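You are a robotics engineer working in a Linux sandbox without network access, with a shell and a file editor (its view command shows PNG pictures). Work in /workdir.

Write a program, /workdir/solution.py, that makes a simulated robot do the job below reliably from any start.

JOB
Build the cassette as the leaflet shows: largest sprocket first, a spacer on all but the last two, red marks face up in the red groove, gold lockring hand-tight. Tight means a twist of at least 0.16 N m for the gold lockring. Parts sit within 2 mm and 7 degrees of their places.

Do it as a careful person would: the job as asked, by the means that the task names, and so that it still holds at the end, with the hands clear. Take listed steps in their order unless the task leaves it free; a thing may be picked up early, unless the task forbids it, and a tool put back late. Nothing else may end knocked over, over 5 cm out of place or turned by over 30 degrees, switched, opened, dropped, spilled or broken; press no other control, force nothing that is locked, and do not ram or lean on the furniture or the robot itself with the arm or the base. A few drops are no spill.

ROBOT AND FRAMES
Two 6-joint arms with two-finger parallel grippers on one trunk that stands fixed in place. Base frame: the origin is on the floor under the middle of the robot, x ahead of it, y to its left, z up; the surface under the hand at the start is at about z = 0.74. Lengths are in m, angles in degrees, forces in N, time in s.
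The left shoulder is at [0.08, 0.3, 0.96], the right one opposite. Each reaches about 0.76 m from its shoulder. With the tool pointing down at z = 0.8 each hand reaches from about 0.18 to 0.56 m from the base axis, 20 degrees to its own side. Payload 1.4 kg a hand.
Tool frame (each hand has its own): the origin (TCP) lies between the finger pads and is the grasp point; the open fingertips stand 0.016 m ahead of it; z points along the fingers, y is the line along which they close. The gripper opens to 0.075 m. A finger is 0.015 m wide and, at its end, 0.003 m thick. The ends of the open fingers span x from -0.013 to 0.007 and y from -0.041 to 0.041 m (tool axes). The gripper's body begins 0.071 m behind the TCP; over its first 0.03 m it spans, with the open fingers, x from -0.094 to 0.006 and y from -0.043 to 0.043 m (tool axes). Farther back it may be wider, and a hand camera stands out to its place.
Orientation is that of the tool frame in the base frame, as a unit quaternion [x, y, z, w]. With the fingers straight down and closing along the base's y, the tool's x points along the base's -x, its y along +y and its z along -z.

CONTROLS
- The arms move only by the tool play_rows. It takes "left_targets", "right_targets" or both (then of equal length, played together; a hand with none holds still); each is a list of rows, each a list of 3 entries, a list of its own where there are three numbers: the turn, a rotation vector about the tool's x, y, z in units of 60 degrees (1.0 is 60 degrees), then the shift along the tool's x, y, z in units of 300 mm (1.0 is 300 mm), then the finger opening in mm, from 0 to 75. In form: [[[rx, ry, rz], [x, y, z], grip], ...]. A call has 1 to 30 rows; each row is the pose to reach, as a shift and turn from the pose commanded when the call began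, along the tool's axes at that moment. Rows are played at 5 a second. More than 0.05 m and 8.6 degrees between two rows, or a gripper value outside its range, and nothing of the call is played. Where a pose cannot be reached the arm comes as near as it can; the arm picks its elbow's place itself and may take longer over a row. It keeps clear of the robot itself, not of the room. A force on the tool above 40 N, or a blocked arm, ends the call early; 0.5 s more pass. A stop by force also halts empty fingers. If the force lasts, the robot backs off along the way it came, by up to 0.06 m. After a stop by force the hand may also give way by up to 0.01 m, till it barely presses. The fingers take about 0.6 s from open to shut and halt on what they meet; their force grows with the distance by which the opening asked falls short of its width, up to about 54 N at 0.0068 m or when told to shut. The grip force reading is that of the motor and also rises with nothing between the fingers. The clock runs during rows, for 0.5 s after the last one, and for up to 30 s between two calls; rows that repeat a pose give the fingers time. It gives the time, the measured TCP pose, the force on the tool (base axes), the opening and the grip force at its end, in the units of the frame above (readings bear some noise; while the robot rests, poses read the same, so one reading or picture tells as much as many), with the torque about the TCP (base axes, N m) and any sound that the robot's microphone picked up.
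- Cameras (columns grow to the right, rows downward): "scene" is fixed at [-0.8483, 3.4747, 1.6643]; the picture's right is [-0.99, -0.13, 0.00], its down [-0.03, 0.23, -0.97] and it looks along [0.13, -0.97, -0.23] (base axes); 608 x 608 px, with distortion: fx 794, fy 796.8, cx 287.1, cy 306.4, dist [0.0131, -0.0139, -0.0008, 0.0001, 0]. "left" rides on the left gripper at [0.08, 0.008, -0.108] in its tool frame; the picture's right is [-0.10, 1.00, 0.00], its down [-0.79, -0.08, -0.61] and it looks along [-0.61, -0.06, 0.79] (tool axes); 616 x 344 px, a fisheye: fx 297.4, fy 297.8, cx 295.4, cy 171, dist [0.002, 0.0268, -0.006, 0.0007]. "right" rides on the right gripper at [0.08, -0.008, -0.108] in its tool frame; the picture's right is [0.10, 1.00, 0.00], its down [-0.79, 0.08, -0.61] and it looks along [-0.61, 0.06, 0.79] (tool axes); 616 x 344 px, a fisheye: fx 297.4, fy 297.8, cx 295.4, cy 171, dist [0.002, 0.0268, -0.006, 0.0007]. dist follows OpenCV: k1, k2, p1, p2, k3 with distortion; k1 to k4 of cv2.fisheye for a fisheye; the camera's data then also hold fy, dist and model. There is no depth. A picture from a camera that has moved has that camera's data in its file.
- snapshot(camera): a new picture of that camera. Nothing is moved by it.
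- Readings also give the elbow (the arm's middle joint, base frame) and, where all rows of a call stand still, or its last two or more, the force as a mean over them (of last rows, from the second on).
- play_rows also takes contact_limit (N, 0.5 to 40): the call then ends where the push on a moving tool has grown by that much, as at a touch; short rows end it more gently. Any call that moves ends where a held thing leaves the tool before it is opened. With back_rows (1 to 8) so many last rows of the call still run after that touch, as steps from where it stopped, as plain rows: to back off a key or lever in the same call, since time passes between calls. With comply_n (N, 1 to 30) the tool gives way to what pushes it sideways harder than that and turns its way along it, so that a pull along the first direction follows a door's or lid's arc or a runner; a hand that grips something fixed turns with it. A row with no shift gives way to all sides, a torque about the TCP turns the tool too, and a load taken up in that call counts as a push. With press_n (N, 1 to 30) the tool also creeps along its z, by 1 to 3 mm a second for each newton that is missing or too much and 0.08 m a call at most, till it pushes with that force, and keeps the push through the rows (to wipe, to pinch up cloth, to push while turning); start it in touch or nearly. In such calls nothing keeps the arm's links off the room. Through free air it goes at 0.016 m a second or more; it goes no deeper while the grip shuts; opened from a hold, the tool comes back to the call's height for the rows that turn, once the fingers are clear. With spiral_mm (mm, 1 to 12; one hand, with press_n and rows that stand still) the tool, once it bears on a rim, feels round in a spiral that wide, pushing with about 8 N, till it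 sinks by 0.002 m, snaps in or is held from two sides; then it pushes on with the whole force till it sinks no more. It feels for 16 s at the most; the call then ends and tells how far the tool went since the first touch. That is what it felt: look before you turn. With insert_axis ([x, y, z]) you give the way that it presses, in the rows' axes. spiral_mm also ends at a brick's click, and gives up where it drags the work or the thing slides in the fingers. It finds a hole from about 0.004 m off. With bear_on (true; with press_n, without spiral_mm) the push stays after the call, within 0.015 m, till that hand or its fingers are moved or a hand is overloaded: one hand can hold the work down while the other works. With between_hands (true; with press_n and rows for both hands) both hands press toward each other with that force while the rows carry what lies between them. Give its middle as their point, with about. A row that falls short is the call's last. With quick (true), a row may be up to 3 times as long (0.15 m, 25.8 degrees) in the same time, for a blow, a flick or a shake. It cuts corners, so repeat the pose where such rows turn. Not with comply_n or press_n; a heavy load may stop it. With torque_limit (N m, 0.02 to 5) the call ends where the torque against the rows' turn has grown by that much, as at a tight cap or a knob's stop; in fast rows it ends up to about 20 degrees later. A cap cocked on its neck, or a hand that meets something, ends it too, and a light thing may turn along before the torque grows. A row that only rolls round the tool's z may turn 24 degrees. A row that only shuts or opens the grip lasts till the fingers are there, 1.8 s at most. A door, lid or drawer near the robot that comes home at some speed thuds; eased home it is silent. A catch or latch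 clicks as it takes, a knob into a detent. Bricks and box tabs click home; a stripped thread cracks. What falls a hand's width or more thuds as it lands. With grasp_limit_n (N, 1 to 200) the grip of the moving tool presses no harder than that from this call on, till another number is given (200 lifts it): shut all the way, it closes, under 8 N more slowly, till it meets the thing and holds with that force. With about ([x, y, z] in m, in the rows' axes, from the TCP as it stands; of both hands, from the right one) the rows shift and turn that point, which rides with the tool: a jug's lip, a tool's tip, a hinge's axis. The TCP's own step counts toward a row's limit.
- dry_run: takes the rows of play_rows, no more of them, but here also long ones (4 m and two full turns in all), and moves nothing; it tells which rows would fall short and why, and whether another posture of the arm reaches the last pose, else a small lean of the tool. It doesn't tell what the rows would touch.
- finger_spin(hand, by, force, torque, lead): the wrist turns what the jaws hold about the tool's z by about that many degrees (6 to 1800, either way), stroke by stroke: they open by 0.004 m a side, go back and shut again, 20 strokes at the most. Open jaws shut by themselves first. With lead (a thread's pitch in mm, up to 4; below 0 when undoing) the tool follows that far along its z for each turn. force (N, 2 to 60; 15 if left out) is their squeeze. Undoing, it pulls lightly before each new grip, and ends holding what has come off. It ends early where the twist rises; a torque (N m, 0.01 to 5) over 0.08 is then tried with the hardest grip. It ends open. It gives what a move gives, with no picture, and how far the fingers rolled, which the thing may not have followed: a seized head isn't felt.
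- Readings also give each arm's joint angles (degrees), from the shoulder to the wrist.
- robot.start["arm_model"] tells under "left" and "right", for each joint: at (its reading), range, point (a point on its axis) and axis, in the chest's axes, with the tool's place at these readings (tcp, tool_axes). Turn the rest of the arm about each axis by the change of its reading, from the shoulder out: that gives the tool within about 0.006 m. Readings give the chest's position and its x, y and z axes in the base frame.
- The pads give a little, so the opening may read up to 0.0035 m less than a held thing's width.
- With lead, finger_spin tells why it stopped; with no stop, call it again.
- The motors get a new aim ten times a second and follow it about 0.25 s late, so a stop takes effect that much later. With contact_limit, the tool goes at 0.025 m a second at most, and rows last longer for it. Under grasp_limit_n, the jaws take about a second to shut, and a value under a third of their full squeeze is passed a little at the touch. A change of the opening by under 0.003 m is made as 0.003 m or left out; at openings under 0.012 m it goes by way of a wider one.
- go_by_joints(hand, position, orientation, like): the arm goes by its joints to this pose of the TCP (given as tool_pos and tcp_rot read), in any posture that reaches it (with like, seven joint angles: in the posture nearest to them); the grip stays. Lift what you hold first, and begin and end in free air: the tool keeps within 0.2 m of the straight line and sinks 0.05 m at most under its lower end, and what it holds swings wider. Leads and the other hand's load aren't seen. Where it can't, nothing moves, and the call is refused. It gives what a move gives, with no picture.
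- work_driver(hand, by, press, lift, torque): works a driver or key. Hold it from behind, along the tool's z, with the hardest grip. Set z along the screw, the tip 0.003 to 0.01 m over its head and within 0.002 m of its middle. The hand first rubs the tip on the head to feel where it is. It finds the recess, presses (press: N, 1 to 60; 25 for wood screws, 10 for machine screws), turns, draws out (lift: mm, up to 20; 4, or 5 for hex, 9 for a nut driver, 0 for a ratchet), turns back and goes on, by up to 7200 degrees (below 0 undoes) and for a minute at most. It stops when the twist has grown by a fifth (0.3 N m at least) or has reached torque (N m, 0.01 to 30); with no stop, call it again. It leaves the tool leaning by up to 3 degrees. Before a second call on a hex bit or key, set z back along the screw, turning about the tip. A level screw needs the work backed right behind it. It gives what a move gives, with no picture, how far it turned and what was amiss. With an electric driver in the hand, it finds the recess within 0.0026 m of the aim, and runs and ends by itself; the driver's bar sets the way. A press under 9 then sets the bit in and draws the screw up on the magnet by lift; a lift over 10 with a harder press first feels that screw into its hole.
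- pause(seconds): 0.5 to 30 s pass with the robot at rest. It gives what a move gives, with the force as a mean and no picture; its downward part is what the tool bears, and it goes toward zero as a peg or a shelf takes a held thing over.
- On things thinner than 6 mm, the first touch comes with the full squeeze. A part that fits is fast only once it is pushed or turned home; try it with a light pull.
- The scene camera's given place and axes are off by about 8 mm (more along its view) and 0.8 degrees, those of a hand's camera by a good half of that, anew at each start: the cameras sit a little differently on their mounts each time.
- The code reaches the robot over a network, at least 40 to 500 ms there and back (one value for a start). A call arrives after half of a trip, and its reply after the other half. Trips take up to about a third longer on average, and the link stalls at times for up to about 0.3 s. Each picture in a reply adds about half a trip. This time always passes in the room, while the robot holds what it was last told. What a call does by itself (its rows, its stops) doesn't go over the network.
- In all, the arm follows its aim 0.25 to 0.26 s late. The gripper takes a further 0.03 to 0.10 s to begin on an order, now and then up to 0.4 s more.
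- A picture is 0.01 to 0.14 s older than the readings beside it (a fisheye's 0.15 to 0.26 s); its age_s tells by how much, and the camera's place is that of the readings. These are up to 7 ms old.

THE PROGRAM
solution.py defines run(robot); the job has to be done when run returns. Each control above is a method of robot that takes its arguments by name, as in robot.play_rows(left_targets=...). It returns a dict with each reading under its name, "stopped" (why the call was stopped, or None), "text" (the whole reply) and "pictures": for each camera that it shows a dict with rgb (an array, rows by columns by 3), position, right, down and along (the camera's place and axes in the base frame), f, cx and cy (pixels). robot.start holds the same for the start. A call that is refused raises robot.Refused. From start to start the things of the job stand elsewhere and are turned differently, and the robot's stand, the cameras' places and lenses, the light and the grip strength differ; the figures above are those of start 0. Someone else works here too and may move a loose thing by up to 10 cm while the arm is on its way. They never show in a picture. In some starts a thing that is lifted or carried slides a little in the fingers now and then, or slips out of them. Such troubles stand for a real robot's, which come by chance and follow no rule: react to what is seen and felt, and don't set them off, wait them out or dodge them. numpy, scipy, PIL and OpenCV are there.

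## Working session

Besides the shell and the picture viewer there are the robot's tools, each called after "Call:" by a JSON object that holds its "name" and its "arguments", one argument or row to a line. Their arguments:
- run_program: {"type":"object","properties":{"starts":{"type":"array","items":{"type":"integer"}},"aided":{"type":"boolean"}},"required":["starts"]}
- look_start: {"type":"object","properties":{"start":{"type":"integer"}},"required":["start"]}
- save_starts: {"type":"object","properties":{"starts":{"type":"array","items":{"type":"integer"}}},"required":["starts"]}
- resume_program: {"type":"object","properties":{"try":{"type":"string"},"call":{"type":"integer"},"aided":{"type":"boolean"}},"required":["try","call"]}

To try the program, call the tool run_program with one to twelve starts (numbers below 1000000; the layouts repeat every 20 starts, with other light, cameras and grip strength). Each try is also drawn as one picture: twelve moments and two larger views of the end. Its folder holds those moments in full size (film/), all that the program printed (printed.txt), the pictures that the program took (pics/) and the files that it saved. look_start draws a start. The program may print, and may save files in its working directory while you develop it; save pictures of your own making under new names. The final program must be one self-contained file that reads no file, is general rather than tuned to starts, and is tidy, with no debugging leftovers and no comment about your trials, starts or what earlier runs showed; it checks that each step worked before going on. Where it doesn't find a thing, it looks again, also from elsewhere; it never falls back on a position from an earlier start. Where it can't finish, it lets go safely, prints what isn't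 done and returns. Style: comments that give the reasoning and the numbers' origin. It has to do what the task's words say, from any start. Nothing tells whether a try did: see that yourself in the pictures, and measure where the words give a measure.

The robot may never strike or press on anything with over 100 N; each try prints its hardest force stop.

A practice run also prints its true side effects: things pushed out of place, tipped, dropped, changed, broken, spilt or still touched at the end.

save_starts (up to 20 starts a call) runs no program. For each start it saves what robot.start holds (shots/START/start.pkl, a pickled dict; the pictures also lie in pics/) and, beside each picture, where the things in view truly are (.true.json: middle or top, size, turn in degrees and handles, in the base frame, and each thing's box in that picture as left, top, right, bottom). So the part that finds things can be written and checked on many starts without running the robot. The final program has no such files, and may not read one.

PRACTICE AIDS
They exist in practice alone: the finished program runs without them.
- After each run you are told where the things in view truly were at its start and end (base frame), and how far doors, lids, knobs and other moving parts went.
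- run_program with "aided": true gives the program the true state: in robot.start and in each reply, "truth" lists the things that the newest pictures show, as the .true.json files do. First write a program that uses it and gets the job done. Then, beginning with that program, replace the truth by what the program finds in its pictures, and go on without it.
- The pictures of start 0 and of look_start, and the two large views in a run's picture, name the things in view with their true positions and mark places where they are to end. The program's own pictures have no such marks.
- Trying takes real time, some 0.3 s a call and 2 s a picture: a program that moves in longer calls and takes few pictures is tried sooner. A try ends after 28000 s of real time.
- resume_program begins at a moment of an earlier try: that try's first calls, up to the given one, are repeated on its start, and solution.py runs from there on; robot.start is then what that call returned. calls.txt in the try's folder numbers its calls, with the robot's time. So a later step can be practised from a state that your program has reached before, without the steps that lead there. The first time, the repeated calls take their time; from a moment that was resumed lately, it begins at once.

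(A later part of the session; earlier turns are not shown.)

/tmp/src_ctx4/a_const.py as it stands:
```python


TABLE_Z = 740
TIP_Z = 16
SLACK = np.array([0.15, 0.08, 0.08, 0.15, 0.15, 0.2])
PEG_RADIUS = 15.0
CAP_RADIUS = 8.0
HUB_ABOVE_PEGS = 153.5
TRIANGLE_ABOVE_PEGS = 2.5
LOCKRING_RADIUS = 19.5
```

```bash
cd /workdir; cat src/i_bench.py src/j_picks.py
```

```text
# ---------------------------------------------------------------------------
# The bench: both arms, the board, and how far the work has come
# ---------------------------------------------------------------------------

# Tool place, heading, dip and roll of the left hand's survey pictures (the right one's are
# mirrored). They cover the table in front of the robot and turn every joint widely.
VIEWS = [((300, 260, 910), 0, 72, 0), ((320, 170, 910), 20, 70, 0), ((330, 150, 900), 30, 70, 30),
         ((370, 160, 910), 20, 60, 30), ((380, 180, 940), 10, 40, 60), ((370, 120, 910), -30, 70, -30),
         ((320, 120, 930), -70, 50, -60), ((600, -30, 1010), -40, 50, -120), ((590, -40, 980), -30, 50, 90),
         ((430, 20, 970), 40, 30, -150)]


class Bench:
    def __init__(self, robot):
        self.arms = {side: Arm(robot, side) for side in ("left", "right")}
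        self.room = Room(self.arms)
        self.board = self.leaflet = None
        self.racked = set(RACKED)       # the sprockets that still stand in their racks
        self.spacers = []               # the pegs that still have their spacers
        self.top = -BODY_LENGTH         # of the stack, from the top of the freehub body
        self.carried = None             # the part that is in a hand
        self.pulled = 0.0               # how far the board has been drawn toward the robot

    def other(self, arm):
        return self.arms["right" if arm.side == "left" else "left"]

    def nearer(self, place):
        """The arm on whose side of the board a place (in the hub's frame) lies."""
        return self.arms["left" if place[1] > 0 else "right"]

    def floor(self):
        """The pose of the board's top, under the hub."""
        return self.board.hub @ pose((0, 0, -HUB_ABOVE_PEGS - PEG_HEIGHT))

    def go(self, arm, tool, margin=18, speed=ROW_MM):
        posture = reach(arm, tool, 2)
        if posture is None:
            raise Trouble(f"the {arm.side} hand can't reach {tool[:3, 3].round()}")
        other = self.other(arm)
        if self.room.load[other.side] is None and apart(spheres(arm, posture), spheres(other, other.joints), BERTH) < -8:
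            self.park(other)            # it is idle, and in the way
        self.room.travel(arm, posture, margin, speed)

    def park(self, arm):
        tool = hand_pose((380, 380 * arm.outward, 1000), 0, 45, 0)
        if norm(difference(tool, arm.true())) > 30:
            self.go(arm, tool, 25)

    def carry(self, part, arm=None, grip=None, ready=False):
        """Note that the arm now holds the part; with no arm, that nothing does."""
        if part.arm is not None:
            part.lost_at = part.in_hand()[:3, 3]
        part.arm, part.grip, part.ready = arm, grip, ready
        self.carried = None if arm is None else part
        self.room.load = {side: part.spheres() if holder is arm else None for side, holder in self.arms.items()}

    # --- finding the work

    def expect_anywhere(self):
        """While the board's place isn't known, the hands keep out of all the room that the work may take."""
        self.room.boxes = dict(trunk=TRUNK, racks=Box(pose(), (0, -900, 0), (1500, 900, 840)),
                               hub=Box(pose(), (430, -400, 0), (1500, 400, 920)),
                               leaflet=Box(pose((615, 0, 745), (0, LEAFLET_LEAN, 0)), (0, -230, -50), (300, 230, 310)))

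    def views(self, arm, aside=0):
        side = arm.outward
        for place, heading, dip, roll in VIEWS:
            tool = hand_pose(np.add(place, (0, aside, 0)) * (1, side, 1), heading * side, dip, roll * side)
            posture = reach(arm, tool, 2)
            # An idle arm makes way, but one that holds a part stays where it is.
            if posture is not None and (self.carried is None or self.room.gaps(arm, posture)[1] > MARGIN):
                self.go(arm, tool, 30)
                yield arm.look()

    def survey(self):
        """Find the cameras on their mounts, then the board and the arms' errors."""
        self.expect_anywhere()
        for arm in self.arms.values():
            arm.slide(moved(arm.true(), (-40, 0, 90)), speed=30)
            # The dark fingers are seen against the wall; another heading gives another piece of it.
            for heading in (0, 20, -20):
                arm.grip = OPEN
                self.go(arm, hand_pose((400, 380 * arm.outward, 1050), heading, 10, 0), 30)
                opened = arm.look()
                arm.set_grip(0)
                if find_mount(arm, opened, arm.look()):
                    break
        for aside in (0, 30, -25):
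            pictures = []
            for arm in self.arms.values():
                arm.forget_errors()
                pictures += self.views(arm, aside)
                self.park(arm)
            try:
                self.board = Board(self.arms, pictures)
                break
            except Trouble as trouble:
                print(f"Looking again: {trouble}.")
        else:
            raise Trouble("the work wasn't found")
        self.spacers = self.board.pegs[:SPACERS]
        self.leaflet = self.board.hub @ pose(LEAFLET_FOOT, (0, LEAFLET_LEAN, 0))
        say("hub", self.board.hub[:3, 3], azimuth(self.board.hub[:3, 0]), self.board.pegs[-1], [arm.offset for arm in self.arms.values()])  #D
        self.furnish()

    def refind_board(self, *arms):
        """The board is loose. Look for it anew with these arms' cameras, from one place after another."""
        self.expect_anywhere()
        try:
            pictures = []
            for arm in arms:
                for picture in self.views(arm):
                    pictures.append(picture)
                    if self.board.refind(pictures):
                        return
                self.park(arm)
            raise Trouble("the board wasn't found again")
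        finally:
            self.furnish()

    def furnish(self):
        """Tell the room where the work stands."""
        board = self.board
        hub, peg_z = board.hub, -HUB_ABOVE_PEGS

        def drum(top, radius, bottom=-900):
            return Box(hub, (*top[:2], bottom), top, radius)

        boxes = dict(trunk=TRUNK, board=drum((0, 0, peg_z - PEG_HEIGHT), 900), leaflet=Box(self.leaflet, (0, -180, -50), (200, 180, 310)),
                     plate=Box(hub, (-55, -65, -900), (55, 65, peg_z + 3)), hub=drum((0, 0, -BODY_LENGTH), 30), body=drum((0, 0, 0), 18))
        for number, place in enumerate(board.pegs + [board.lockring]):
            boxes["peg", number] = drum(place + 2 * UP, 27 if number == SPACERS else 21)
        if self.top > -BODY_LENGTH:
            boxes["stack"] = drum((0, 0, min(self.top, -25)), pitch_radius(RACKED[0]) + TOOTH_TIP, -BODY_LENGTH)
        for teeth in self.racked:
            boxes[teeth] = Box(board.rack_pose(placed(hub, board.marks[teeth])), (0, 0, -5), (0, 0, 5), pitch_radius(teeth) + 5)
        for teeth, (x, y, _) in board.marks.items():
            boxes["rack", teeth] = Box(hub, (x - 7, y - 29, -900), (x + 7, y + 29, peg_z + 7))
        self.room.boxes, self.room.fence = boxes, Box(hub, (-160, -255, -900), (50, 255, 60))

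    def scan(self, target, far, side=UP):
        """A picture of a place from about so far away, and from as near to that side as can be."""
        arm = self.nearer(placed(inverse(self.board.hub), target))
        other = self.other(arm)
        arm.grip = other.grip = 0
        self.park(other)
        others = spheres(other, other.joints)
        posture = watching_posture(self.room, arm, target, others, others, far, side=side)
        sight = (arm.true(posture) @ arm.mount)[:3, 3] - target  #D
        say("scan", target, round(np.degrees(np.arccos(unit(sight) @ side))), round(norm(sight)))  #D
        self.room.travel(arm, posture)
        return arm.look()

    # --- moving the board

    def shift_board(self, distance):
        """Slide the board along x, each hand holding the nearest rack on its side from above."""
        board, starts, way = self.board, {}, np.array([np.sign(distance), 0, 0])
        for arm in self.arms.values():
            rack = min((mark for mark in board.marks.values() if self.nearer(mark) is arm), key=lambda mark: mark[0])
            tips = placed(self.floor(), (rack[0], rack[1], 7))
            tool = frame(tips + TIP_Z * UP, -UP, -arm.outward * board.hub[:3, 1])
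            arm.grip = RACK_THICKNESS + 24
            self.go(arm, moved(tool, 95 * UP))
            arm.slide(arm.led(moved(tool, 20 * UP)), speed=12)
            arm.lower_to(tool, 2.5)
            arm.set_grip(0)
            say("holds", arm.opening, arm.squeeze, difference(arm.true(), tool))  #D
            if abs(arm.opening - RACK_THICKNESS) > 6:
                raise Trouble("the board's rack isn't in the fingers")
            starts[arm] = arm.true()

        def gone(arm):
            return difference(arm.true(), starts[arm])[:3] @ way

        # Each hand's force grows till its side of the board keeps up; together they need about 14 N.
        forces, aim = {arm: 4.0 for arm in starts}, 0
        for _ in range(30):
            if min(map(gone, starts)) > abs(distance) - 4 or max(forces.values()) > 25:
                break
            for arm in starts:
                forces[arm] += np.clip((aim - gone(arm) - 2) / 4, -2, 2)
            aim = min(min(map(gone, starts)) + 16, abs(distance))
            for arm in starts:
                arm.follow([arm.pushing(moved(starts[arm], aim * way), forces[arm] * way)], speed=5)
            say("shift", round(aim), [(round(forces[arm], 1), difference(arm.true(), starts[arm]).round(1).tolist(), arm.force) for arm in starts])  #D
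        before, board.hub = board.hub, moved(board.hub, np.mean([gone(arm) for arm in starts]) * way)
        self.furnish()
        try:
            # The arms relax before the fingers open, or they would spring against the racks.
            for arm in starts:
                arm.slide(moved(starts[arm], difference(arm.true(), starts[arm])[:3] * (1, 1, 0)), speed=8)
            for arm in starts:
                arm.set_grip(RACK_THICKNESS + 24)
                arm.slide(moved(arm.true(), 95 * UP), speed=12)
            for arm in starts:
                self.park(arm)
            self.refind_board(*reversed(starts))
        finally:
            self.pulled += before[0, 3] - board.hub[0, 3]


# ---------------------------------------------------------------------------
# Taking the parts from their racks and pegs
# ---------------------------------------------------------------------------

def hub_headings(bench, arm):
    """The first and the last heading, going clockwise, from which a dipping hand reaches the top of the hub."""
    top = bench.board.hub[:3, 3]
    good = [heading for heading in range(-120, 121, 5) if all(
        reach(arm, moved(rim_grip(heading, DIP, 0), top + rise * UP), 6) is not None for rise in (-10, 35))]
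    if not good:
        raise Trouble(f"the {arm.side} hand can't reach the hub")
    return max(good), min(good)


def usual_grip(bench, arm, part):
    """The grip that suits this arm best at the hub."""
    if not part.rim_hold:
        return face_grip(part, arm.outward)
    # The lockring is set on from where the longest clockwise stroke begins.
    heading = hub_headings(bench, arm)[0] - 5 if part.name == "lockring" else -30 * arm.outward
    return rim_grip(heading, DIP, *part.rim_hold)


def pick_racked(bench, part):
    """Pinch a standing sprocket from above, over its mark, and draw it out of its slot."""
    board = bench.board
    arm, mark = bench.nearer(board.marks[part.teeth]), placed(board.hub, board.marks[part.teeth])
    grip, ahead, left = usual_grip(bench, arm, part), board.hub[:3, 0], board.hub[:3, 1]

    def above(tool, rise, back=0):
        return leaned(arm, moved(tool, rise * UP - back * ahead), -left)

    arm.grip = 24
    bench.go(arm, above(board.rack_pose(mark) @ grip, 45, 85))
    picture = arm.look()
    seen = [picture.on_level(pixel, mark[2]) for pixel, _ in picture.red_spots()]
    found = min(seen, key=lambda place: norm(place - mark), default=None)
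    say("mark", None if found is None else found - mark)  #D
    if found is None or norm(found - mark) > 25:
        raise Trouble(f"the {part.name} isn't in its rack")
    tool = above(board.rack_pose(found) @ grip, 0)
    arm.slide(above(tool, 45), above(tool, 22), speed=15)
    arm.lower_to(tool, 1.8)
    say("at pick", difference(arm.true(), tool), np.degrees(np.arccos(-tool[2, 2])).round())  #D
    arm.set_grip(0)
    held = arm.true()
    say("gripped", arm.opening, arm.squeeze, difference(held, tool))  #D
    # The slot lets the sprocket lean by just a degree; rocking it keeps it from binding.
    arm.slide(*[above(moved(held, 1.5 * (-1) ** k * ahead, 0.5 * (-1) ** (k // 2) * UP), 3 * k) for k in range(1, 9)], speed=4)
    say("lifted", arm.opening, arm.force, difference(arm.true(), held)[2])  #D
    if difference(arm.true(), held)[2] < 10:
        raise Trouble(f"the {part.name} sticks in its rack")
    arm.slide(above(tool, 45), speed=6)
    if not arm.holds():
        raise Trouble(f"the {part.name} isn't in the fingers")
    bench.carry(part, arm, grip, True)


def roomiest_turn(bench, arm, part, place, grip):
    """How a round part on a peg is best thought of as turned, to leave the hand with this grip most room."""
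    def crowding(heading):
        postures = [reach(arm, moved(rim_grip(heading, DIP, *part.rim_hold), place + rise * UP), 6) for rise in (0, 22, 48)]
        if any(posture is None for posture in postures):
            return np.inf
        # The board and the peg are as near at any heading, so each box counts, the nearer the more.
        gaps = bench.room.from_boxes(spheres(arm, np.array(postures), opening=2 * part.radius + 14)).min(0)
        # After a mishap, chance brings up another heading.
        chance = 0.05 * part.mishaps * bench.room.random.normal()
        return np.exp(-gaps / 10).sum() + abs(heading + 20 * arm.outward) / 400 + chance

    heading = min(range(-80, 81, 5), key=crowding)
    say("heading", heading, arm.side, part.peg)  #D
    return pose(place, (heading - azimuth(grip[:3, 2])) * UP)


def lift_by_rim(bench, arm, part, where, grip, light=0):
    """Take a part off its peg, shutting the fingers to `light` at first."""
    tool = where @ grip
    arm.slide(arm.led(moved(tool, 15 * UP)))
    arm.lower_to(tool, 1.2)
    say("at pick", difference(arm.true(), tool))  #D
    arm.set_grip(light)
    say("gripped", arm.opening, arm.squeeze, difference(arm.true(), tool))  #D
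    arm.slide(moved(arm.true(), 22 * UP), speed=3)
    say("lifted", arm.opening, arm.squeeze, difference(arm.true(), tool)[2], arm.force)  #D
    if difference(arm.true(), tool)[2] < 8:
        raise Trouble(f"the {part.name} sticks on its peg")
    arm.set_grip(part.firm)
    arm.slide(moved(tool, 50 * UP))
    say("firm", arm.opening, arm.squeeze)  #D
    if not arm.holds():
        raise Trouble(f"the {part.name} isn't in the fingers")
    bench.carry(part, arm, grip, True)


def pick_spacer(bench, part):
    arm = bench.nearer(part.peg)
    grip = usual_grip(bench, arm, part)
    arm.grip = 2 * part.radius + 13
    where = roomiest_turn(bench, arm, part, placed(bench.board.hub, part.peg), grip)
    bench.go(arm, moved(where @ grip, 45 * UP), 15)
    # The white peg shows far more clearly than the black spacer round it.
    picture = arm.look()
    found, support = find(picture, circle(PEG_RADIUS, 0, 48, 1), where, (4, 4, 1.5, 0.3, 0.3, 0.01), 16)
    say("peg", difference(found, where), round(support, 2), round(along_ring(picture, found, SPACER_MIDDLE) / along_ring(picture, found, 10), 2))  #D
    if support < 0.5 or along_ring(picture, found, SPACER_MIDDLE) > 0.6 * along_ring(picture, found, 10):
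        raise Trouble("the spacer isn't on its peg")
    # At full squeeze the pads sink in by 2 mm and would hold the peg's foot too, which is
    # nearly as wide as the spacer. So they squeeze firmly only once they are above it.
    lift_by_rim(bench, arm, part, frame(found[:3, 3] - 0.5 * UP, UP, where[:3, 0]), grip, 38)


def see_lockring(bench, arm, part, where, grip, rise):
    """Go above the lockring and find the level pose of its top."""
    bench.park(bench.other(arm))
    arm.grip = 2 * part.radius + 16
    bench.go(arm, moved(where @ grip, rise * UP), 12)
    # From aslant the flange's lower edge shows too, and would be taken for the upper one.
    heading = azimuth(grip[:3, 2])
    outline = np.vstack([part.outline, arc(part.radius, heading + 110, heading + 250, 16, height=-FLANGE)])
    picture = arm.look()
    found, support = find(picture, outline, where, (4, 4, 1, 0.3, 0.3, 0.01), 22)
    note(picture, outline, found)  #D
    say("lockring", difference(found, where), support)  #D
    if support < 0.4:
        raise Trouble("the lockring isn't where it was")
    return frame(found[:3, 3], UP, where[:3, 0])


def pick_lockring(bench, part):
    arm = bench.nearer(part.peg)
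    grip = usual_grip(bench, arm, part)
    top = placed(bench.board.hub, (*part.peg[:2], LOCKRING_ABOVE_PEGS - HUB_ABOVE_PEGS))
    where = roomiest_turn(bench, arm, part, top, grip)
    lift_by_rim(bench, arm, part, see_lockring(bench, arm, part, where, grip, 45), grip)


def see_smallest(bench, arm, part, grip):
    """Go above the smallest sprocket and find its pose on its peg."""
    middle = placed(bench.board.hub, bench.board.pegs[-1]) + 1.5 * UP
    bench.park(bench.other(arm))
    arm.grip = OPEN - 5
    bench.go(arm, moved(pose(middle) @ grip, 45 * UP), 15)
    picture = arm.look()
    guesses = [pose(middle + rise * UP, turn * UP) for turn in range(0, 30, 5) for rise in (-8, 0, 8)]
    score, found = hunt(picture, part.plain, guesses, 30, (4, 4, 5, 0.5, 0.5, 5))
    note(picture, part.plain, found)  #D
    say("smallest", difference(found, pose(middle)), score)  #D
    found = with_mark(picture, part, found) if score > 0.45 else None
    if found is None:
        raise Trouble(f"the {part.name} isn't on its peg")
    return frame(found[:3, 3], UP, found[:3, 0])


def turn_smallest(bench):
    """The smallest sprocket lies flat, and its mark has to point toward the groove's side before a
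    dipping hand can bring it to the hub. An upright hand turns it on its peg, while the hub is still bare."""
    part, board = sprocket(SMALLEST), bench.board
    arm = bench.nearer(board.pegs[-1])
    middle = azimuth(placed(board.hub, board.pegs[-1]) - arm.points[0])
    for _ in range(4):
        where = see_smallest(bench, arm, part, hand_pose((0, 0, 15), middle, 90, 0))
        turn = wrapped(azimuth(board.hub[:3, 0]) - azimuth(where[:3, 0]))
        if abs(turn) < 20:
            return
        # Each pad takes two teeth; its middle is 3 mm off the tool's axis.
        heading = middle - turn / 2
        heading += wrapped(azimuth(where[:3, 0]) + 15 - heading, 30)
        tool = hand_pose(where[:3, 3] + (TIP_Z - 8) * UP - 3 * level(heading), heading, 90, 0)
        arm.slide(moved(tool, 45 * UP, turn / 4 * UP), moved(tool, 30 * UP), speed=20)
        arm.slide(arm.led(moved(tool, 15 * UP)))
        arm.lower_to(tool, 1.2)
        arm.set_grip(0)
        say("gripped", arm.opening, arm.squeeze, difference(arm.true(), tool))  #D
        arm.try_slide(*[moved(tool, -3 * UP, share * turn * UP, where[:3, 3]) for share in np.arange(1, 13) / 12], speed=25)
        say("turned", arm.opening, arm.squeeze, difference(arm.true(), tool))  #D
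        arm.set_grip(OPEN - 5)
        arm.slide(moved(arm.true(), 50 * UP))
    raise Trouble(f"the {part.name} doesn't turn on its peg")


def pick_smallest(bench, part):
    arm = bench.nearer(part.peg)
    grip = usual_grip(bench, arm, part)
    lift_by_rim(bench, arm, part, see_smallest(bench, arm, part, grip), grip)
```

```bash
cd /workdir; cat src/m_main.py src/h_parts.py src/a_const.py
```

```text
# ---------------------------------------------------------------------------
# The job
# ---------------------------------------------------------------------------

# With the hub no farther off than this, an upright hand reaches all racks.
WORKING_X = 502
ATTEMPTS = 12


def withdraw(bench):
    """After a mishap, bring both hands into free air. A part stays in the fingers unless the hub holds on to it."""
    def on_hub():
        return norm(above_hub(bench, part)[:2]) < 25 and above_hub(bench, part)[2] < 8

    part = bench.carried
    if part is not None and part.arm.holds() and on_hub():
        with suppress(Trouble):
            arm, height = part.arm, above_hub(bench, part)[2]
            arm.slide(*[in_reach(arm, moved(arm.true(), (rise - height) * UP)) for rise in (10, 28)], speed=4)
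    if part is not None and (not part.arm.holds() or on_hub()):
        bench.carry(part)
    for arm in bench.arms.values():
        if part is not None and arm is part.arm:
            continue
        with suppress(Trouble):
            if arm.holds():
                arm.set_grip(min(arm.opening + RELEASE, OPEN))
            if bench.room.gaps(arm, arm.joints)[:2].min() < 15:
                arm.try_slide(leaned(arm, arm.true() @ pose(-45 * UP), np.cross(UP, arm.true()[:3, 2])), speed=6)
        with suppress(Trouble):
            bench.park(arm)


def persist(bench, step, attempts=3):
    """Do a step that carries nothing. After a mishap, withdraw, look for the board anew, and try again."""
    for attempt in range(attempts):
        try:
            if attempt:
                bench.refind_board(*bench.arms.values())
            return step()
        except Trouble as trouble:
            say("TROUBLE", trouble)  #D
            withdraw(bench)
            if attempt == attempts - 1:
                raise
            print(f"Trying again: {trouble}.")


def find_again(bench, part):
    """Look for a part that isn't in a hand after a mishap, and pick it up if it lies about.
    Tells whether it has dropped into its place on the hub."""
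    near, where = part.lost_at, None
    if near is None:
        # It was never lifted, so the whole board may have been moved. Its own place is tried twice to each search.
        bench.refind_board(*bench.arms.values())
        if part.mishaps % 2:
            return False
        near = placed(bench.board.hub, bench.board.marks.get(part.teeth, part.peg))
    elif norm((near - bench.board.hub[:3, 3])[:2]) < 60:
        in_place, where = look_at_hub(bench, part)
        if in_place:
            return True
    where = locate(bench, part, near) if where is None else where
    if where is not None:
        bench.racked.discard(part.teeth)
        bench.furnish()
        part.lost_at = where[:3, 3]
        pick_up(bench, part, where)
    return False


def add(bench, part, pick, mount):
    """Get a part onto the hub: `pick` takes it from its place and `mount` puts it on."""
    picked = 0                      # the count of mishaps when it was last picked up
    for _ in range(ATTEMPTS):
        try:
            if part.arm is not None and part.mishaps >= picked + 4:
                set_down(bench, part)   # this grip doesn't lead anywhere
            if part.arm is None:
                picked = part.mishaps
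                if (part.mishaps or part.lost_at is not None) and find_again(bench, part):
                    break
            if part.arm is None:
                pick(bench, part)
                bench.racked.discard(part.teeth)
                bench.furnish()
            if part.name == "spacer" and not part.ready:
                # It is too slight for two hands; from a free spot it can be taken in a better way.
                set_down(bench, part)
                continue
            for _ in range(4):
                if not part.ready:
                    hand_over(bench, part)
            if not part.ready:
                raise Trouble(f"no grip on the {part.name} serves at the hub")
            mount(bench, part)
            break
        except Trouble as trouble:
            say("TROUBLE", trouble, lies(part))  #D
            print(f"Trying again: {trouble}.")
            part.mishaps += 1
            withdraw(bench)
            state(bench, part)  #D
    else:
        raise Trouble(f"the {part.name} couldn't be put on")
    bench.top += part.thickness
    bench.furnish()


def add_spacer(bench, teeth):
    """Add the spacer for a sprocket, from its side of the board while there is one. The farthest come last:
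    they lie beside the stack, and a hand has room for them only when it can come over the emptied racks."""
    part, side = spacer(), bench.board.marks[teeth][1]
    bench.spacers.sort(key=lambda peg: (peg[1] * side > 0, -peg[0]))
    part.peg = bench.spacers.pop()
    add(bench, part, pick_spacer, put_on)


def add_smallest(bench):
    part = sprocket(SMALLEST)
    part.peg = bench.board.pegs[-1]
    add(bench, part, pick_smallest, put_on)


def add_lockring(bench):
    part = lockring()
    part.peg = bench.board.lockring
    wrench = Wrench(bench, part)
    add(bench, part, pick_lockring, wrench.set_on)
    persist(bench, wrench.tighten)


def prepare(bench):
    """Find the work, draw the board within reach, and turn the smallest sprocket."""
    def draw_near():
        for _ in range(3):
            if bench.board.hub[0, 3] > WORKING_X + 12:
                bench.shift_board(WORKING_X - bench.board.hub[0, 3])

    bench.survey()
    persist(bench, draw_near)
    # If it doesn't turn on its peg, it can still be turned by passing it from hand to hand.
    with suppress(Trouble):
        persist(bench, lambda: turn_smallest(bench), 2)


def tidy_up(bench):
    """Lay down what is still held, and push the board back to where it stood."""
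    if bench.carried is not None:
        set_down(bench, bench.carried)
    for _ in range(3):
        if abs(bench.pulled) > 25:
            bench.shift_board(bench.pulled - 8)


def run(robot):
    bench = Bench(robot)
    steps = [("preparing", partial(prepare, bench))]
    for teeth in RACKED:
        steps.append((f"the {teeth}-tooth sprocket", partial(add, bench, sprocket(teeth), pick_racked, put_on)))
        if teeth != RACKED[-1]:
            steps.append(("its spacer", partial(add_spacer, bench, teeth)))
    steps += [("the smallest sprocket", partial(add_smallest, bench)), ("the lockring", partial(add_lockring, bench))]
    for number, (_, step) in enumerate(steps):
        try:
            step()
            state(bench, None, f"done{number}")  #D
        except Trouble as trouble:
            print(f"Stopped: {trouble}. Not done: {', '.join(name for name, _ in steps[number:])}.")
            break
    else:
        print("The cassette is built and its lockring is tight.")
    try:
        persist(bench, partial(tidy_up, bench))
    except Trouble as trouble:
        print(f"Not tidied up: {trouble}.")
    withdraw(bench)


# ---------------------------------------------------------------------------
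# The parts, and the ways to hold them
# ---------------------------------------------------------------------------

# A hand can't reach the top of the hub pointing straight down, and with less
# dip than this its camera would touch the board at the pegs.
DIP = 45


class Part:
    """A part's frame has its origin in the middle of its top face, z up, and x away from its red mark."""

    def __init__(self, name, radius, thickness, outline, teeth=0, rim_hold=None):
        self.name, self.radius, self.thickness, self.outline, self.teeth = name, radius, thickness, outline, teeth
        self.plain = teeth_outline(teeth) if teeth else outline      # what shows alike on both faces, at any turn
        self.under = self.plain                                      # the outline of its underside
        self.flip = pose((0, 0, -min(thickness, FLANGE)), (180, 0, 0))
        self.rim_hold = rim_hold    # depth and height for `rim_grip`; None for parts that are held by their faces
        self.firm = 0               # the opening asked for a firm grip
        self.peg = None             # where it is kept, in the hub's frame, if not in a rack
        self.marked = True          # whether the mark's place in this frame has been seen
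        self.arm = None             # the arm that holds it
        self.grip = None            # the tool's pose in the part's frame
        self.ready = False          # whether that grip serves at the hub
        self.lost_at = None         # where it last was in a hand
        self.mishaps = 0

    def spheres(self):
        middles = placed(inverse(self.grip), 0.7 * self.radius * level(np.arange(0, 360, 30)))
        return np.c_[middles, np.full(len(middles), 0.3 * self.radius + 1)]

    def in_hand(self):
        return self.arm.true() @ inverse(self.grip)


def sprocket(teeth):
    name, radius = f"{teeth}-tooth sprocket", pitch_radius(teeth) + TOOTH_TIP
    outline = np.vstack([bore_outline(), teeth_outline(teeth)])
    if teeth == SMALLEST:
        return Part(name, radius, SMALLEST_THICKNESS, outline, teeth, (1, 5))
    return Part(name, radius, SPROCKET_THICKNESS, outline, teeth)


def spacer():
    outline = np.vstack([circle(SPACER_RADIUS, 0, 48, -1), circle(SPACER_BORE, 0, 48, -1, True)])
    part = Part("spacer", SPACER_RADIUS, SPACER_THICKNESS, outline, rim_hold=(1.5, 5))
    part.firm = 33                  # 5 mm short of its width between the pads: about 30 N
    return part


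def lockring():
    outline = np.vstack([circle(LOCKRING_RADIUS, 0, 48), circle(LOCKRING_BORE, 0, 24, 1, True)])
    part, collar = Part("lockring", LOCKRING_RADIUS, LOCKRING_HEIGHT, outline, rim_hold=(2.5, 4.5)), LOCKRING_HEIGHT - FLANGE
    part.under = np.vstack([circle(LOCKRING_RADIUS, 0, 40), circle(LOCKRING_BORE, collar, 24, 1, True), circle(COLLAR_RADIUS, collar, 8)])
    return part


def rim_grip(heading, dip, depth, height=5):
    """The tool's pose in a part's frame for a grip across its rim, `depth` below its top face.

    The hand dips, so a corner of each pad is lowest; the rim is held `height` above it."""
    tool = hand_pose((0, 0, 0), heading, dip, 0)
    slope = np.tan(np.radians(dip))
    ahead = np.clip((slope - 1 / slope) / 2, -1.5, 7 / height)
    contact = placed(tool, PAD_CORNER) + height * (UP + ahead * level(heading))
    return moved(tool, -contact - depth * UP)


def face_grip(part, roll):
    """The tool's pose for pinching a sprocket's faces on the side of its mark. The pads take
    its outer 18 mm, but stay outside the spacer on which it is to be laid."""
    tips = max(part.radius - 18, SPACER_RADIUS + 1)
    return frame((-tips - TIP_Z, 0, -part.thickness / 2), (1, 0, 0), np.array([0, roll, 0.0]))


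# A way to take a part that lies free or is in the other hand.
#   steps, grip  tool poses in the part's frame: the first step is for a look, the last is the grip
#   face         the pose, in the part's frame, of the face that the look shows
#   width        what the fingers should meet; `opening` and `shut` are what they are told before and after
#   final        whether it leaves the bore and the underside free for the hub
#   lands        whether the fingertips come down on what the part lies on
Hold = namedtuple("Hold", "steps grip face opening width shut final lands")


def holds(part, lying=False):
    """All holds of a part: by its faces, across its rim, or with one finger in its bore."""
    shapes = []                     # grip, shifts of the steps before it, and the last five fields
    if part.teeth:
        for roll in (1, -1):
            grip = face_grip(part, roll)
            tips = -placed(grip, (0, 0, TIP_Z))[0]
            out = tips - part.radius - 14
            # The camera is in the plane of the pads, so the hand has to stand beside the sprocket to see it.
            shifts = [(tips, 0, 100), (out, 0, 45), (out, 0, 0)]
            shapes.append((grip, shifts, 24, part.thickness, 0, not part.rim_hold, False))
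    above, depth = [45 * UP, 20 * UP], min(part.thickness, FLANGE) / 2
    for dip in (25, 35, DIP, 55, 65, 78, 90):
        # Where the part lies on something, the pads can't reach below it.
        grip = rim_grip(0, dip, *(part.rim_hold if part.rim_hold and not lying else (depth, max(depth, 2))))
        if part.rim_hold:
            shapes.append((grip, above, 2 * part.radius + 14, 2 * part.radius, part.firm, dip == DIP, True))
        if part.name != "lockring":
            # The pad is flat and the bore is round, so the inner finger stays up to 2 mm short of its wall.
            inner = TAB_RADIUS - 2 if part.teeth else SPACER_BORE - 1
            wall = part.radius - inner
            for side in (1, -1):
                shapes.append((moved(grip, (0, side * (inner + wall / 2), 0)), above, wall + (19 if part.teeth else 14), wall, 0, False, True))
    found = []
    for grip, shifts, *sizes, final, lands in shapes:
        for face in (np.eye(4), part.flip):
            # A pad that comes between two teeth of the smallest sprocket would slide into the gap.
            for heading in range(0, 360, 30 if part.teeth == SMALLEST else 15):
                steps = [face @ pose(turn=heading * UP) @ moved(grip, shift) for shift in shifts + [(0, 0, 0)]]
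                upright = face is not part.flip or not lands or part.name == "spacer"
                found.append(Hold(steps, steps[-1], face, *sizes, final and upright, lands))
    return found


def with_mark(picture, part, face):
    """The pose of a sprocket's face, turned to suit its red mark; None if this face shows none."""
    eye = placed(inverse(face), picture.camera[:3, 3])
    for pixel, _ in picture.red_spots():
        ray = picture.rays(pixel) @ face[:3, :3]
        spot = eye - ray * eye[2] / ray[2]
        if abs(norm(spot) - (SMALLEST_MARK_RADIUS if part.teeth == SMALLEST else MARK_RADIUS)) < 3.5:
            # The mark is in line with a tooth, and the teeth give the direction more exactly.
            turn = azimuth(spot) - wrapped(azimuth(spot) - 180, 360 / part.teeth)
            say("mark at", round(norm(spot), 1), round(azimuth(spot) - turn, 1))  #D
            return face @ pose(turn=(turn + 180) * UP)
    return None


def by_bore(picture, part, face):
    """The pose of a sprocket's face, turned by whole teeth till the tabs of its bore fit best."""
    turns = [face @ pose(turn=tooth * 360 / part.teeth * UP) for tooth in range(part.teeth)]
    return max(turns, key=lambda turned: matched(picture, bore_outline(), turned, 1)[0])


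def along_ring(picture, where, radius, image=None):
    """The median of what the picture shows along a circle round a pose's z axis."""
    return np.median(picture.sample(picture.project(placed(where, radius * level(np.arange(0, 360, 10))))[None], image))


def golden(picture, where):
    return along_ring(picture, where, 15.5, picture.goldness()) > 0.3


# ---------------------------------------------------------------------------
# Sizes (mm). The robot's are given; the kit's are measured in close-up pictures.
# ---------------------------------------------------------------------------

TABLE_Z = 740
TIP_Z = 16                          # the fingertips, ahead of the TCP
PAD_CORNER = (6.5, 0, TIP_Z)        # the pads' corner on the camera's side
OPEN = 75
RELEASE = 16                        # how much wider the fingers go to let go

# The order on the leaflet: these sprockets stand in racks, the smallest lies on a peg.
RACKED, SMALLEST, SPACERS = (32, 28, 24, 21, 18, 16, 14), 12, 6
SPROCKET_THICKNESS, SMALLEST_THICKNESS, TOOTH_TIP = 1.8, 5.0, 2.5
TAB_RADIUS, NOTCH_RADIUS = 16.2, 17.45
MARK_RADIUS, SMALLEST_MARK_RADIUS = 20.7, 18.4
SPACER_RADIUS, SPACER_MIDDLE, SPACER_BORE, SPACER_THICKNESS = 21.0, 19.3, 17.6, 3.0
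LOCKRING_RADIUS, LOCKRING_BORE, LOCKRING_HEIGHT = 19.3, 11.0, 12.0
FLANGE, COLLAR_RADIUS, THREAD_PITCH = 5.0, 14.3, 1.06
PEG_RADIUS, PEG_HEIGHT, FOOT_RADIUS, RACK_THICKNESS = 15.0, 13.5, 20.5, 13.0
CAP_RADIUS, BODY_LENGTH = 7.7, 35.0                 # the axle's cap is flush with the splined body
HUB_ABOVE_PEGS, TRIANGLE_ABOVE_PEGS, LOCKRING_ABOVE_PEGS = 153.5, 2.5, 4.5
LEAFLET_FOOT, LEAFLET_LEAN = (115, 0, -174), 29     # from the top of the hub; degrees

# N m. The job asks for 0.16, and the joints' friction may show as up to 0.2 more.
STROKE_TORQUE, TIGHTENING_TORQUE = 0.3, 0.4
```

```bash
cd /workdir; ls runs | tail -15; cat dev/lg.sh; cat dev/calls.py; cat dev/touch.py; cat src/b_arm.py
```

```text
031_start88
031_start89
031_start90
032_start100
032_start101
032_start102
032_start91
032_start92
032_start93
032_start94
032_start95
032_start96
032_start97
032_start98
032_start99
#!/bin/bash
# lg.sh RUN [from call] [to call] [grep]
grep '^\[[0-9]' /workdir/runs/$1/log.txt | awk -F'[][]' -v a=${2:-0} -v b=${3:-99999} '$2>=a && $2<=b' | grep -E "${4:-.}" | sed 's/array//g;s/  */ /g;s/\[ /[/g;s/\(\.[0-9][0-9]\)[0-9]*/\1/g' | cut -c1-${W:-170}
import sys,re;sys.path.insert(0,'dev')
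import rec,numpy as np
def show(run,a,b):
    D=rec.load(run)
    for n in range(a,b+1):
        name,kw,r=D['log'][n]
        h=next((h for h in('left','right') if h+'_targets' in kw or kw.get('hand')==h),None)
        if h:print(n,name[:4],h[0],len(kw.get(h+'_targets',[])),np.round(300*np.array(kw[h+'_targets'][-1][1]),1) if h+'_targets' in kw else '',np.round(1000*np.array(r[h+'_tool_pos']),1),r[h+'_contact_force'],r[h+'_opening'],np.round(r[h+'_joint angles']).astype(int))
        else:print(n,name)
show(sys.argv[1],int(sys.argv[2]),int(sys.argv[3]))
"""touch.py RUN tag call side : nearest boxes to the arm's spheres at that call"""
import sys;sys.path[:0]=['/workdir/dev']
import rec,sol;from sol import *
class R:pass
run,tag,n,side=sys.argv[1:5];b,part=rec.thaw(R(),run,tag);D=rec.load(run);a=b.arms[side];a.read(D['log'][int(n)][2]);b.furnish()
own=spheres(a,a.joints,None,a.opening);BX=b.room.boxes;G=[]
for k in BX:
    b.room.boxes={k:BX[k]}
    if k=='trunk':continue
    for i in range(len(own[1])):G.append((round(float(b.room.from_boxes((own[0][i:i+1],own[1][i:i+1]))),1),k,i,placed(inverse(b.board.hub),own[0][i]).round().tolist()))
T=a.true();print('tcp',placed(inverse(b.board.hub),T[:3,3]).round(1),'heading',round(azimuth(T[:3,2])),'dip',round(np.degrees(np.arcsin(-T[2,2])),1),'cam',placed(inverse(b.board.hub),(T@a.mount)[:3,3]).round(),'f',a.force,a.torque)
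for g in sorted([g for g in G if g[2]>9],key=lambda g:g[0])[:4]:print('  ',g)


# ---------------------------------------------------------------------------
# One arm: its model, and motion that makes up for the joints' friction
# ---------------------------------------------------------------------------

# play_rows allows 50 mm and 8.6 degrees a row, and 30 rows a call.
ROW_MM, ROW_DEGREES, ROWS = 40, 6.5, 30
STIFFNESS = np.array([1.4, 1.4, 1.45, 0.25, 0.18, 0.17])       # N m a degree; torque readings over the joints' lag
HAND_CENTRE = (-35, 0, -90)     # about where the hand's weight acts, tool axes


class Arm:
    """Joint angles are always in terms of the readings; `true` poses are where
    the hand really is, going by the errors that the survey has measured."""

    def __init__(self, robot, side):
        self.robot, self.side = robot, side
        self.outward = 1 if side == "left" else -1
        model = robot.start["arm_model"][side]
        limits = np.array(model["range"], float)
        self.real = limits[:, 1] > limits[:, 0]          # the list holds one dummy joint
        self.low, self.high = limits[self.real].T
        # The elbow is straight at 14 degrees; short of that the hand can still be steered.
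        self.low[2] = 19
        chest = 1000 * np.array(robot.start["chest position"])
        self.rest = np.array(model["at"], float)[self.real]
        self.points = 1000 * np.array(model["point"])[self.real] + chest
        self.axes = unit(np.array(model["axis"])[self.real])
        self.cross = np.cross(np.eye(3), self.axes[:, None])
        tool_axes = np.array(model["tool_axes"])
        self.rest_tool = frame(1000 * np.array(model["tcp"]) + chest, tool_axes[2], tool_axes[0])
        self.grip = OPEN                # the opening that is asked for
        self.read(robot.start)
        self.given_mount = inverse(self.tool(self.joints)) @ camera_pose(robot.start["pictures"][side])
        self.finger_mount = self.given_mount.copy()
        self.forget_errors()
        self.command = self.joints.copy()
        self.command_known, self.stopped = False, None

    # --- model

    def forget_errors(self):
        self.offset = np.zeros(6)       # true less read joint angles
        self.play = np.zeros(6)         # slack that the hand's weight takes up
        self.focal = 1.0                # true over given focal length
        self.mount = self.finger_mount  # the camera's pose in tool axes

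    def links(self, joints):
        """How each link has moved from the model's posture; takes stacks of postures."""
        angle = np.radians(joints - self.rest)[..., None, None]
        turns = np.eye(3) + np.sin(angle) * self.cross + (1 - np.cos(angle)) * self.cross @ self.cross
        links = np.zeros(turns.shape[:-2] + (4, 4))
        links[..., :3, :3], links[..., 3, 3] = turns, 1
        links[..., :3, 3] = self.points - (turns @ self.points[:, :, None])[..., 0]
        for i in range(1, 6):
            links[..., i, :, :] = links[..., i - 1, :, :] @ links[..., i, :, :]
        return links

    def tool(self, joints):
        return self.links(joints)[..., 5, :, :] @ self.rest_tool

    def hinges(self, joints):
        """Points on the joints' axes, the axes, and the tool's pose."""
        links = self.links(joints)
        turns = links[..., :3, :3]
        points = (turns @ self.points[:, :, None])[..., 0] + links[..., :3, 3]
        return points, (turns @ self.axes[:, :, None])[..., 0], links[..., 5, :, :] @ self.rest_tool

    def jacobian(self, joints):
        points, axes, tool = self.hinges(joints)
        return np.vstack([np.radians(np.cross(axes, tool[:3, 3] - points)).T, axes.T]), tool

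    def weight_side(self, joints):
        """For each joint, -1 to 1: the side of its slack on which the hand's weight lays it."""
        points, axes, tool = self.hinges(joints)
        centre = tool[..., None, :3, :3] @ np.array(HAND_CENTRE, float) + tool[..., None, :3, 3]
        lever = (np.cross(centre - points, -UP) * axes).sum(-1)
        return np.tanh(lever / 5)

    def errors(self, joints):
        return self.offset + self.play * self.weight_side(joints)

    def true(self, joints=None):
        joints = self.joints if joints is None else joints
        return self.tool(joints + self.errors(joints))

    def solve(self, goal, seed=None, margin=1.5, within=0.05):
        """Joint readings that truly put the tool at the goal, or within so many mm of it; None if there are none."""
        joints = np.array(self.joints if seed is None else seed, float)
        low, high = self.low + margin, self.high - margin
        weights = np.array([1, 1, 1, 3, 3, 3.0])          # a degree counts as 3 mm
        for _ in range(60):
            jacobian, tool = self.jacobian(joints + self.errors(joints))
            miss = difference(goal, tool) * weights
            if norm(miss) < 0.01:
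                break
            jacobian *= weights[:, None]
            # A joint that is pushed against its stop is left out.
            pull = jacobian.T @ miss
            jacobian[:, (joints <= low) & (pull < 0) | (joints >= high) & (pull > 0)] = 0
            step = np.linalg.solve(jacobian.T @ jacobian + 1e-3 * norm(miss) * np.eye(6), jacobian.T @ miss)
            before, joints = joints, np.clip(joints + step * min(1, 20 / max(abs(step).max(), 1)), low, high)
            if norm(joints - before) < 1e-3:
                break
        return joints if norm(miss) < within else None

    def from_stops(self, joints):
        """How many degrees the nearest joint is from the end of its range."""
        return np.minimum(joints - self.low, self.high - joints).min()

    # --- readings

    def read(self, reply):
        """Take in a reply. The joints read to 0.1 degrees, a millimetre at the
        hand, so they are refined with the tool's place, which reads to 0.1 mm."""
        side = self.side
        rough = np.array(reply[side + "_joint angles"], float)[self.real]
        jacobian, tool = self.jacobian(rough)
        miss = 1000 * np.array(reply[side + "_tool_pos"]) - tool[:3, 3]
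        shifts = jacobian[:3]
        self.joints = rough + shifts.T @ np.linalg.solve(shifts @ shifts.T + 2 * np.eye(3), miss)
        self.opening = 1000 * reply[side + "_opening"]
        self.squeeze = reply[side + "_finger_force"]
        self.force = np.array(reply[side + "_contact_force"], float)
        self.torque = np.array(reply[side + "_ft_torque"], float)

    def holds(self):
        """Whether something keeps the fingers apart. The thinnest part reads 0.9 mm."""
        return self.opening > self.grip + 0.6 and self.squeeze > 8

    # --- motion

    def synchronise(self):
        """Rows count from the commanded pose, which can't be read. At the start
        and after a stop, an absolute move to where the hand stands fixes it."""
        tool = self.tool(self.joints)
        like = np.zeros(len(self.real))
        like[self.real] = self.joints
        self.command, self.command_known = self.joints.copy(), True
        try:
            self.read(self.robot.go_by_joints(
                hand=self.side, position=(tool[:3, 3] / 1000).tolist(),
                orientation=Rotation.from_matrix(tool[:3, :3]).as_quat().tolist(), like=like.tolist()))
        except self.robot.Refused:
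            # Close to the other arm it is refused. The measured pose has to do till the next call.
            self.command_known = False

    def play_commands(self, commands, **options):
        """Play joint commands, one to a row. Tells whether all were played."""
        for first in range(0, len(commands), ROWS):
            batch = commands[first:first + ROWS]
            steps = inverse(self.tool(self.command)) @ self.tool(np.array(batch))
            turns = Rotation.from_matrix(steps[:, :3, :3]).as_rotvec(degrees=True)
            rows = [[(turn / 60).tolist(), (step[:3, 3] / 300).tolist(), float(self.grip)]
                    for turn, step in zip(turns, steps)]
            try:
                reply = self.robot.play_rows(**{self.side + "_targets": rows}, **options)
            except self.robot.Refused as refusal:
                raise Trouble(f"the robot refused a move: {refusal}") from refusal
            self.read(reply)
            self.command, self.stopped = batch[-1], reply["stopped"]
            if reply["stopped"] or "out of reach" in reply["text"]:
                self.command, self.command_known = self.joints.copy(), False
                return False
        return True

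    def follow(self, path, speed=ROW_MM, rest=2, **options):
        """Command the postures in turn, at `speed` mm a row, then rest for some rows."""
        if not self.command_known:
            self.synchronise()
        commands, here = [], self.command
        for posture in path:
            change = posture - here
            tools = self.tool(here + np.linspace(0, 1, 21)[:, None] * change)
            shift = norm(np.diff(tools[:, :3, 3], axis=0), axis=1).max()
            turn = Rotation.from_matrix(tools[1:, :3, :3] @ inverse(tools[:-1, :3, :3])).magnitude().max()
            count = int(20 * max(shift / speed, np.degrees(turn) / ROW_DEGREES * ROW_MM / max(speed, 10))) + 1
            commands += [here + change * k / count for k in range(1, count + 1)]
            here = posture
        return self.play_commands(commands + commands[-1:] * rest, **options)

    def line(self, goals):
        """Postures along straight lines through true poses; None if they leave the arm's reach."""
        start, path = self.true(self.command), [self.command]
        for goal in goals:
            way = difference(goal, start)
            count = int(max(norm(way[:3]) / 8, norm(way[3:]) / 4)) + 1
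            for k in range(1, count + 1):
                path.append(self.solve(moved(start, way[:3] * k / count, way[3:] * k / count), path[-1], margin=0.7, within=8))
                if path[-1] is None:
                    return None
            start = goal
        return path[1:]

    def try_slide(self, *goals, speed=8, **options):
        """Command the hand along straight lines through true poses. Tells whether it went unstopped."""
        path = self.line(goals)
        if path is None:
            raise Trouble(f"the {self.side} hand can't reach {goals[-1][:3, 3].round()}")
        return self.follow(path, speed, **options)

    def slide(self, *goals, **options):
        if not self.try_slide(*goals, **options):
            raise Trouble(f"the {self.side} hand was stopped: {self.stopped or 'out of reach'}")

    def lag(self):
        return difference(self.true(self.command), self.true())

    def led(self, goal, lag=None):
        """The command for a goal, if the hand trails it as it trails its command now."""
        lag = self.lag() if lag is None else lag
        return moved(goal, lag[:3], lag[3:])

    def pushing(self, goal, force):
        """The joint command with which the soft joints hold the hand at the goal while it exerts a force."""
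        joints = self.solve(goal)
        if joints is None:
            raise Trouble(f"the {self.side} hand can't reach {goal[:3, 3].round()}")
        torques = np.degrees(force @ self.jacobian(joints + self.errors(joints))[0][:3]) / 1000
        return np.clip(joints + torques / STIFFNESS, self.low + 0.7, self.high - 0.7)

    def lower_to(self, goal, within, back=UP):
        """Come down on a true pose from the side `back`, in free air, to within so many mm.

        The joints stick and slip, so a small nudge either does nothing or jumps.
        Coming down anew with a corrected aim ends more alike each time."""
        self.slide(self.led(goal), speed=5)
        for _ in range(4):
            if norm(difference(goal, self.true())[:3]) < within:
                break
            # In free air the hand hangs below its command, or at most 4 mm above it.
            if self.lag()[2] < -9:
                raise Trouble(f"the {self.side} hand came down on something")
            aim = self.led(goal)
            self.slide(moved(aim, 12 * back), aim, speed=4)

    def land(self, goal, back):
        """Come down from the side `back` till the fingertips bear lightly on what is at the goal."""
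        self.lower_to(moved(goal, 8 * back), 1.8, back)
        aim = self.led(moved(goal, -4 * back))
        self.slide(aim, speed=3)
        for _ in range(2):
            # Pressed down, the tips of a dipping hand slide ahead; the next aim allows for that.
            miss = difference(goal, self.true())[:3]
            rise = miss @ back
            if norm(miss - rise * back) < 2.5:
                break
            aim = moved(aim, miss - (rise + min(rise, 0) / 2) * back)
            self.slide(moved(aim, 14 * back), aim, speed=4)

        self.grip = opening
        self.follow([self.command], rest=5)

    def look(self):
        return Picture(self, self.robot.snapshot(camera=self.side)["pictures"][self.side])
```

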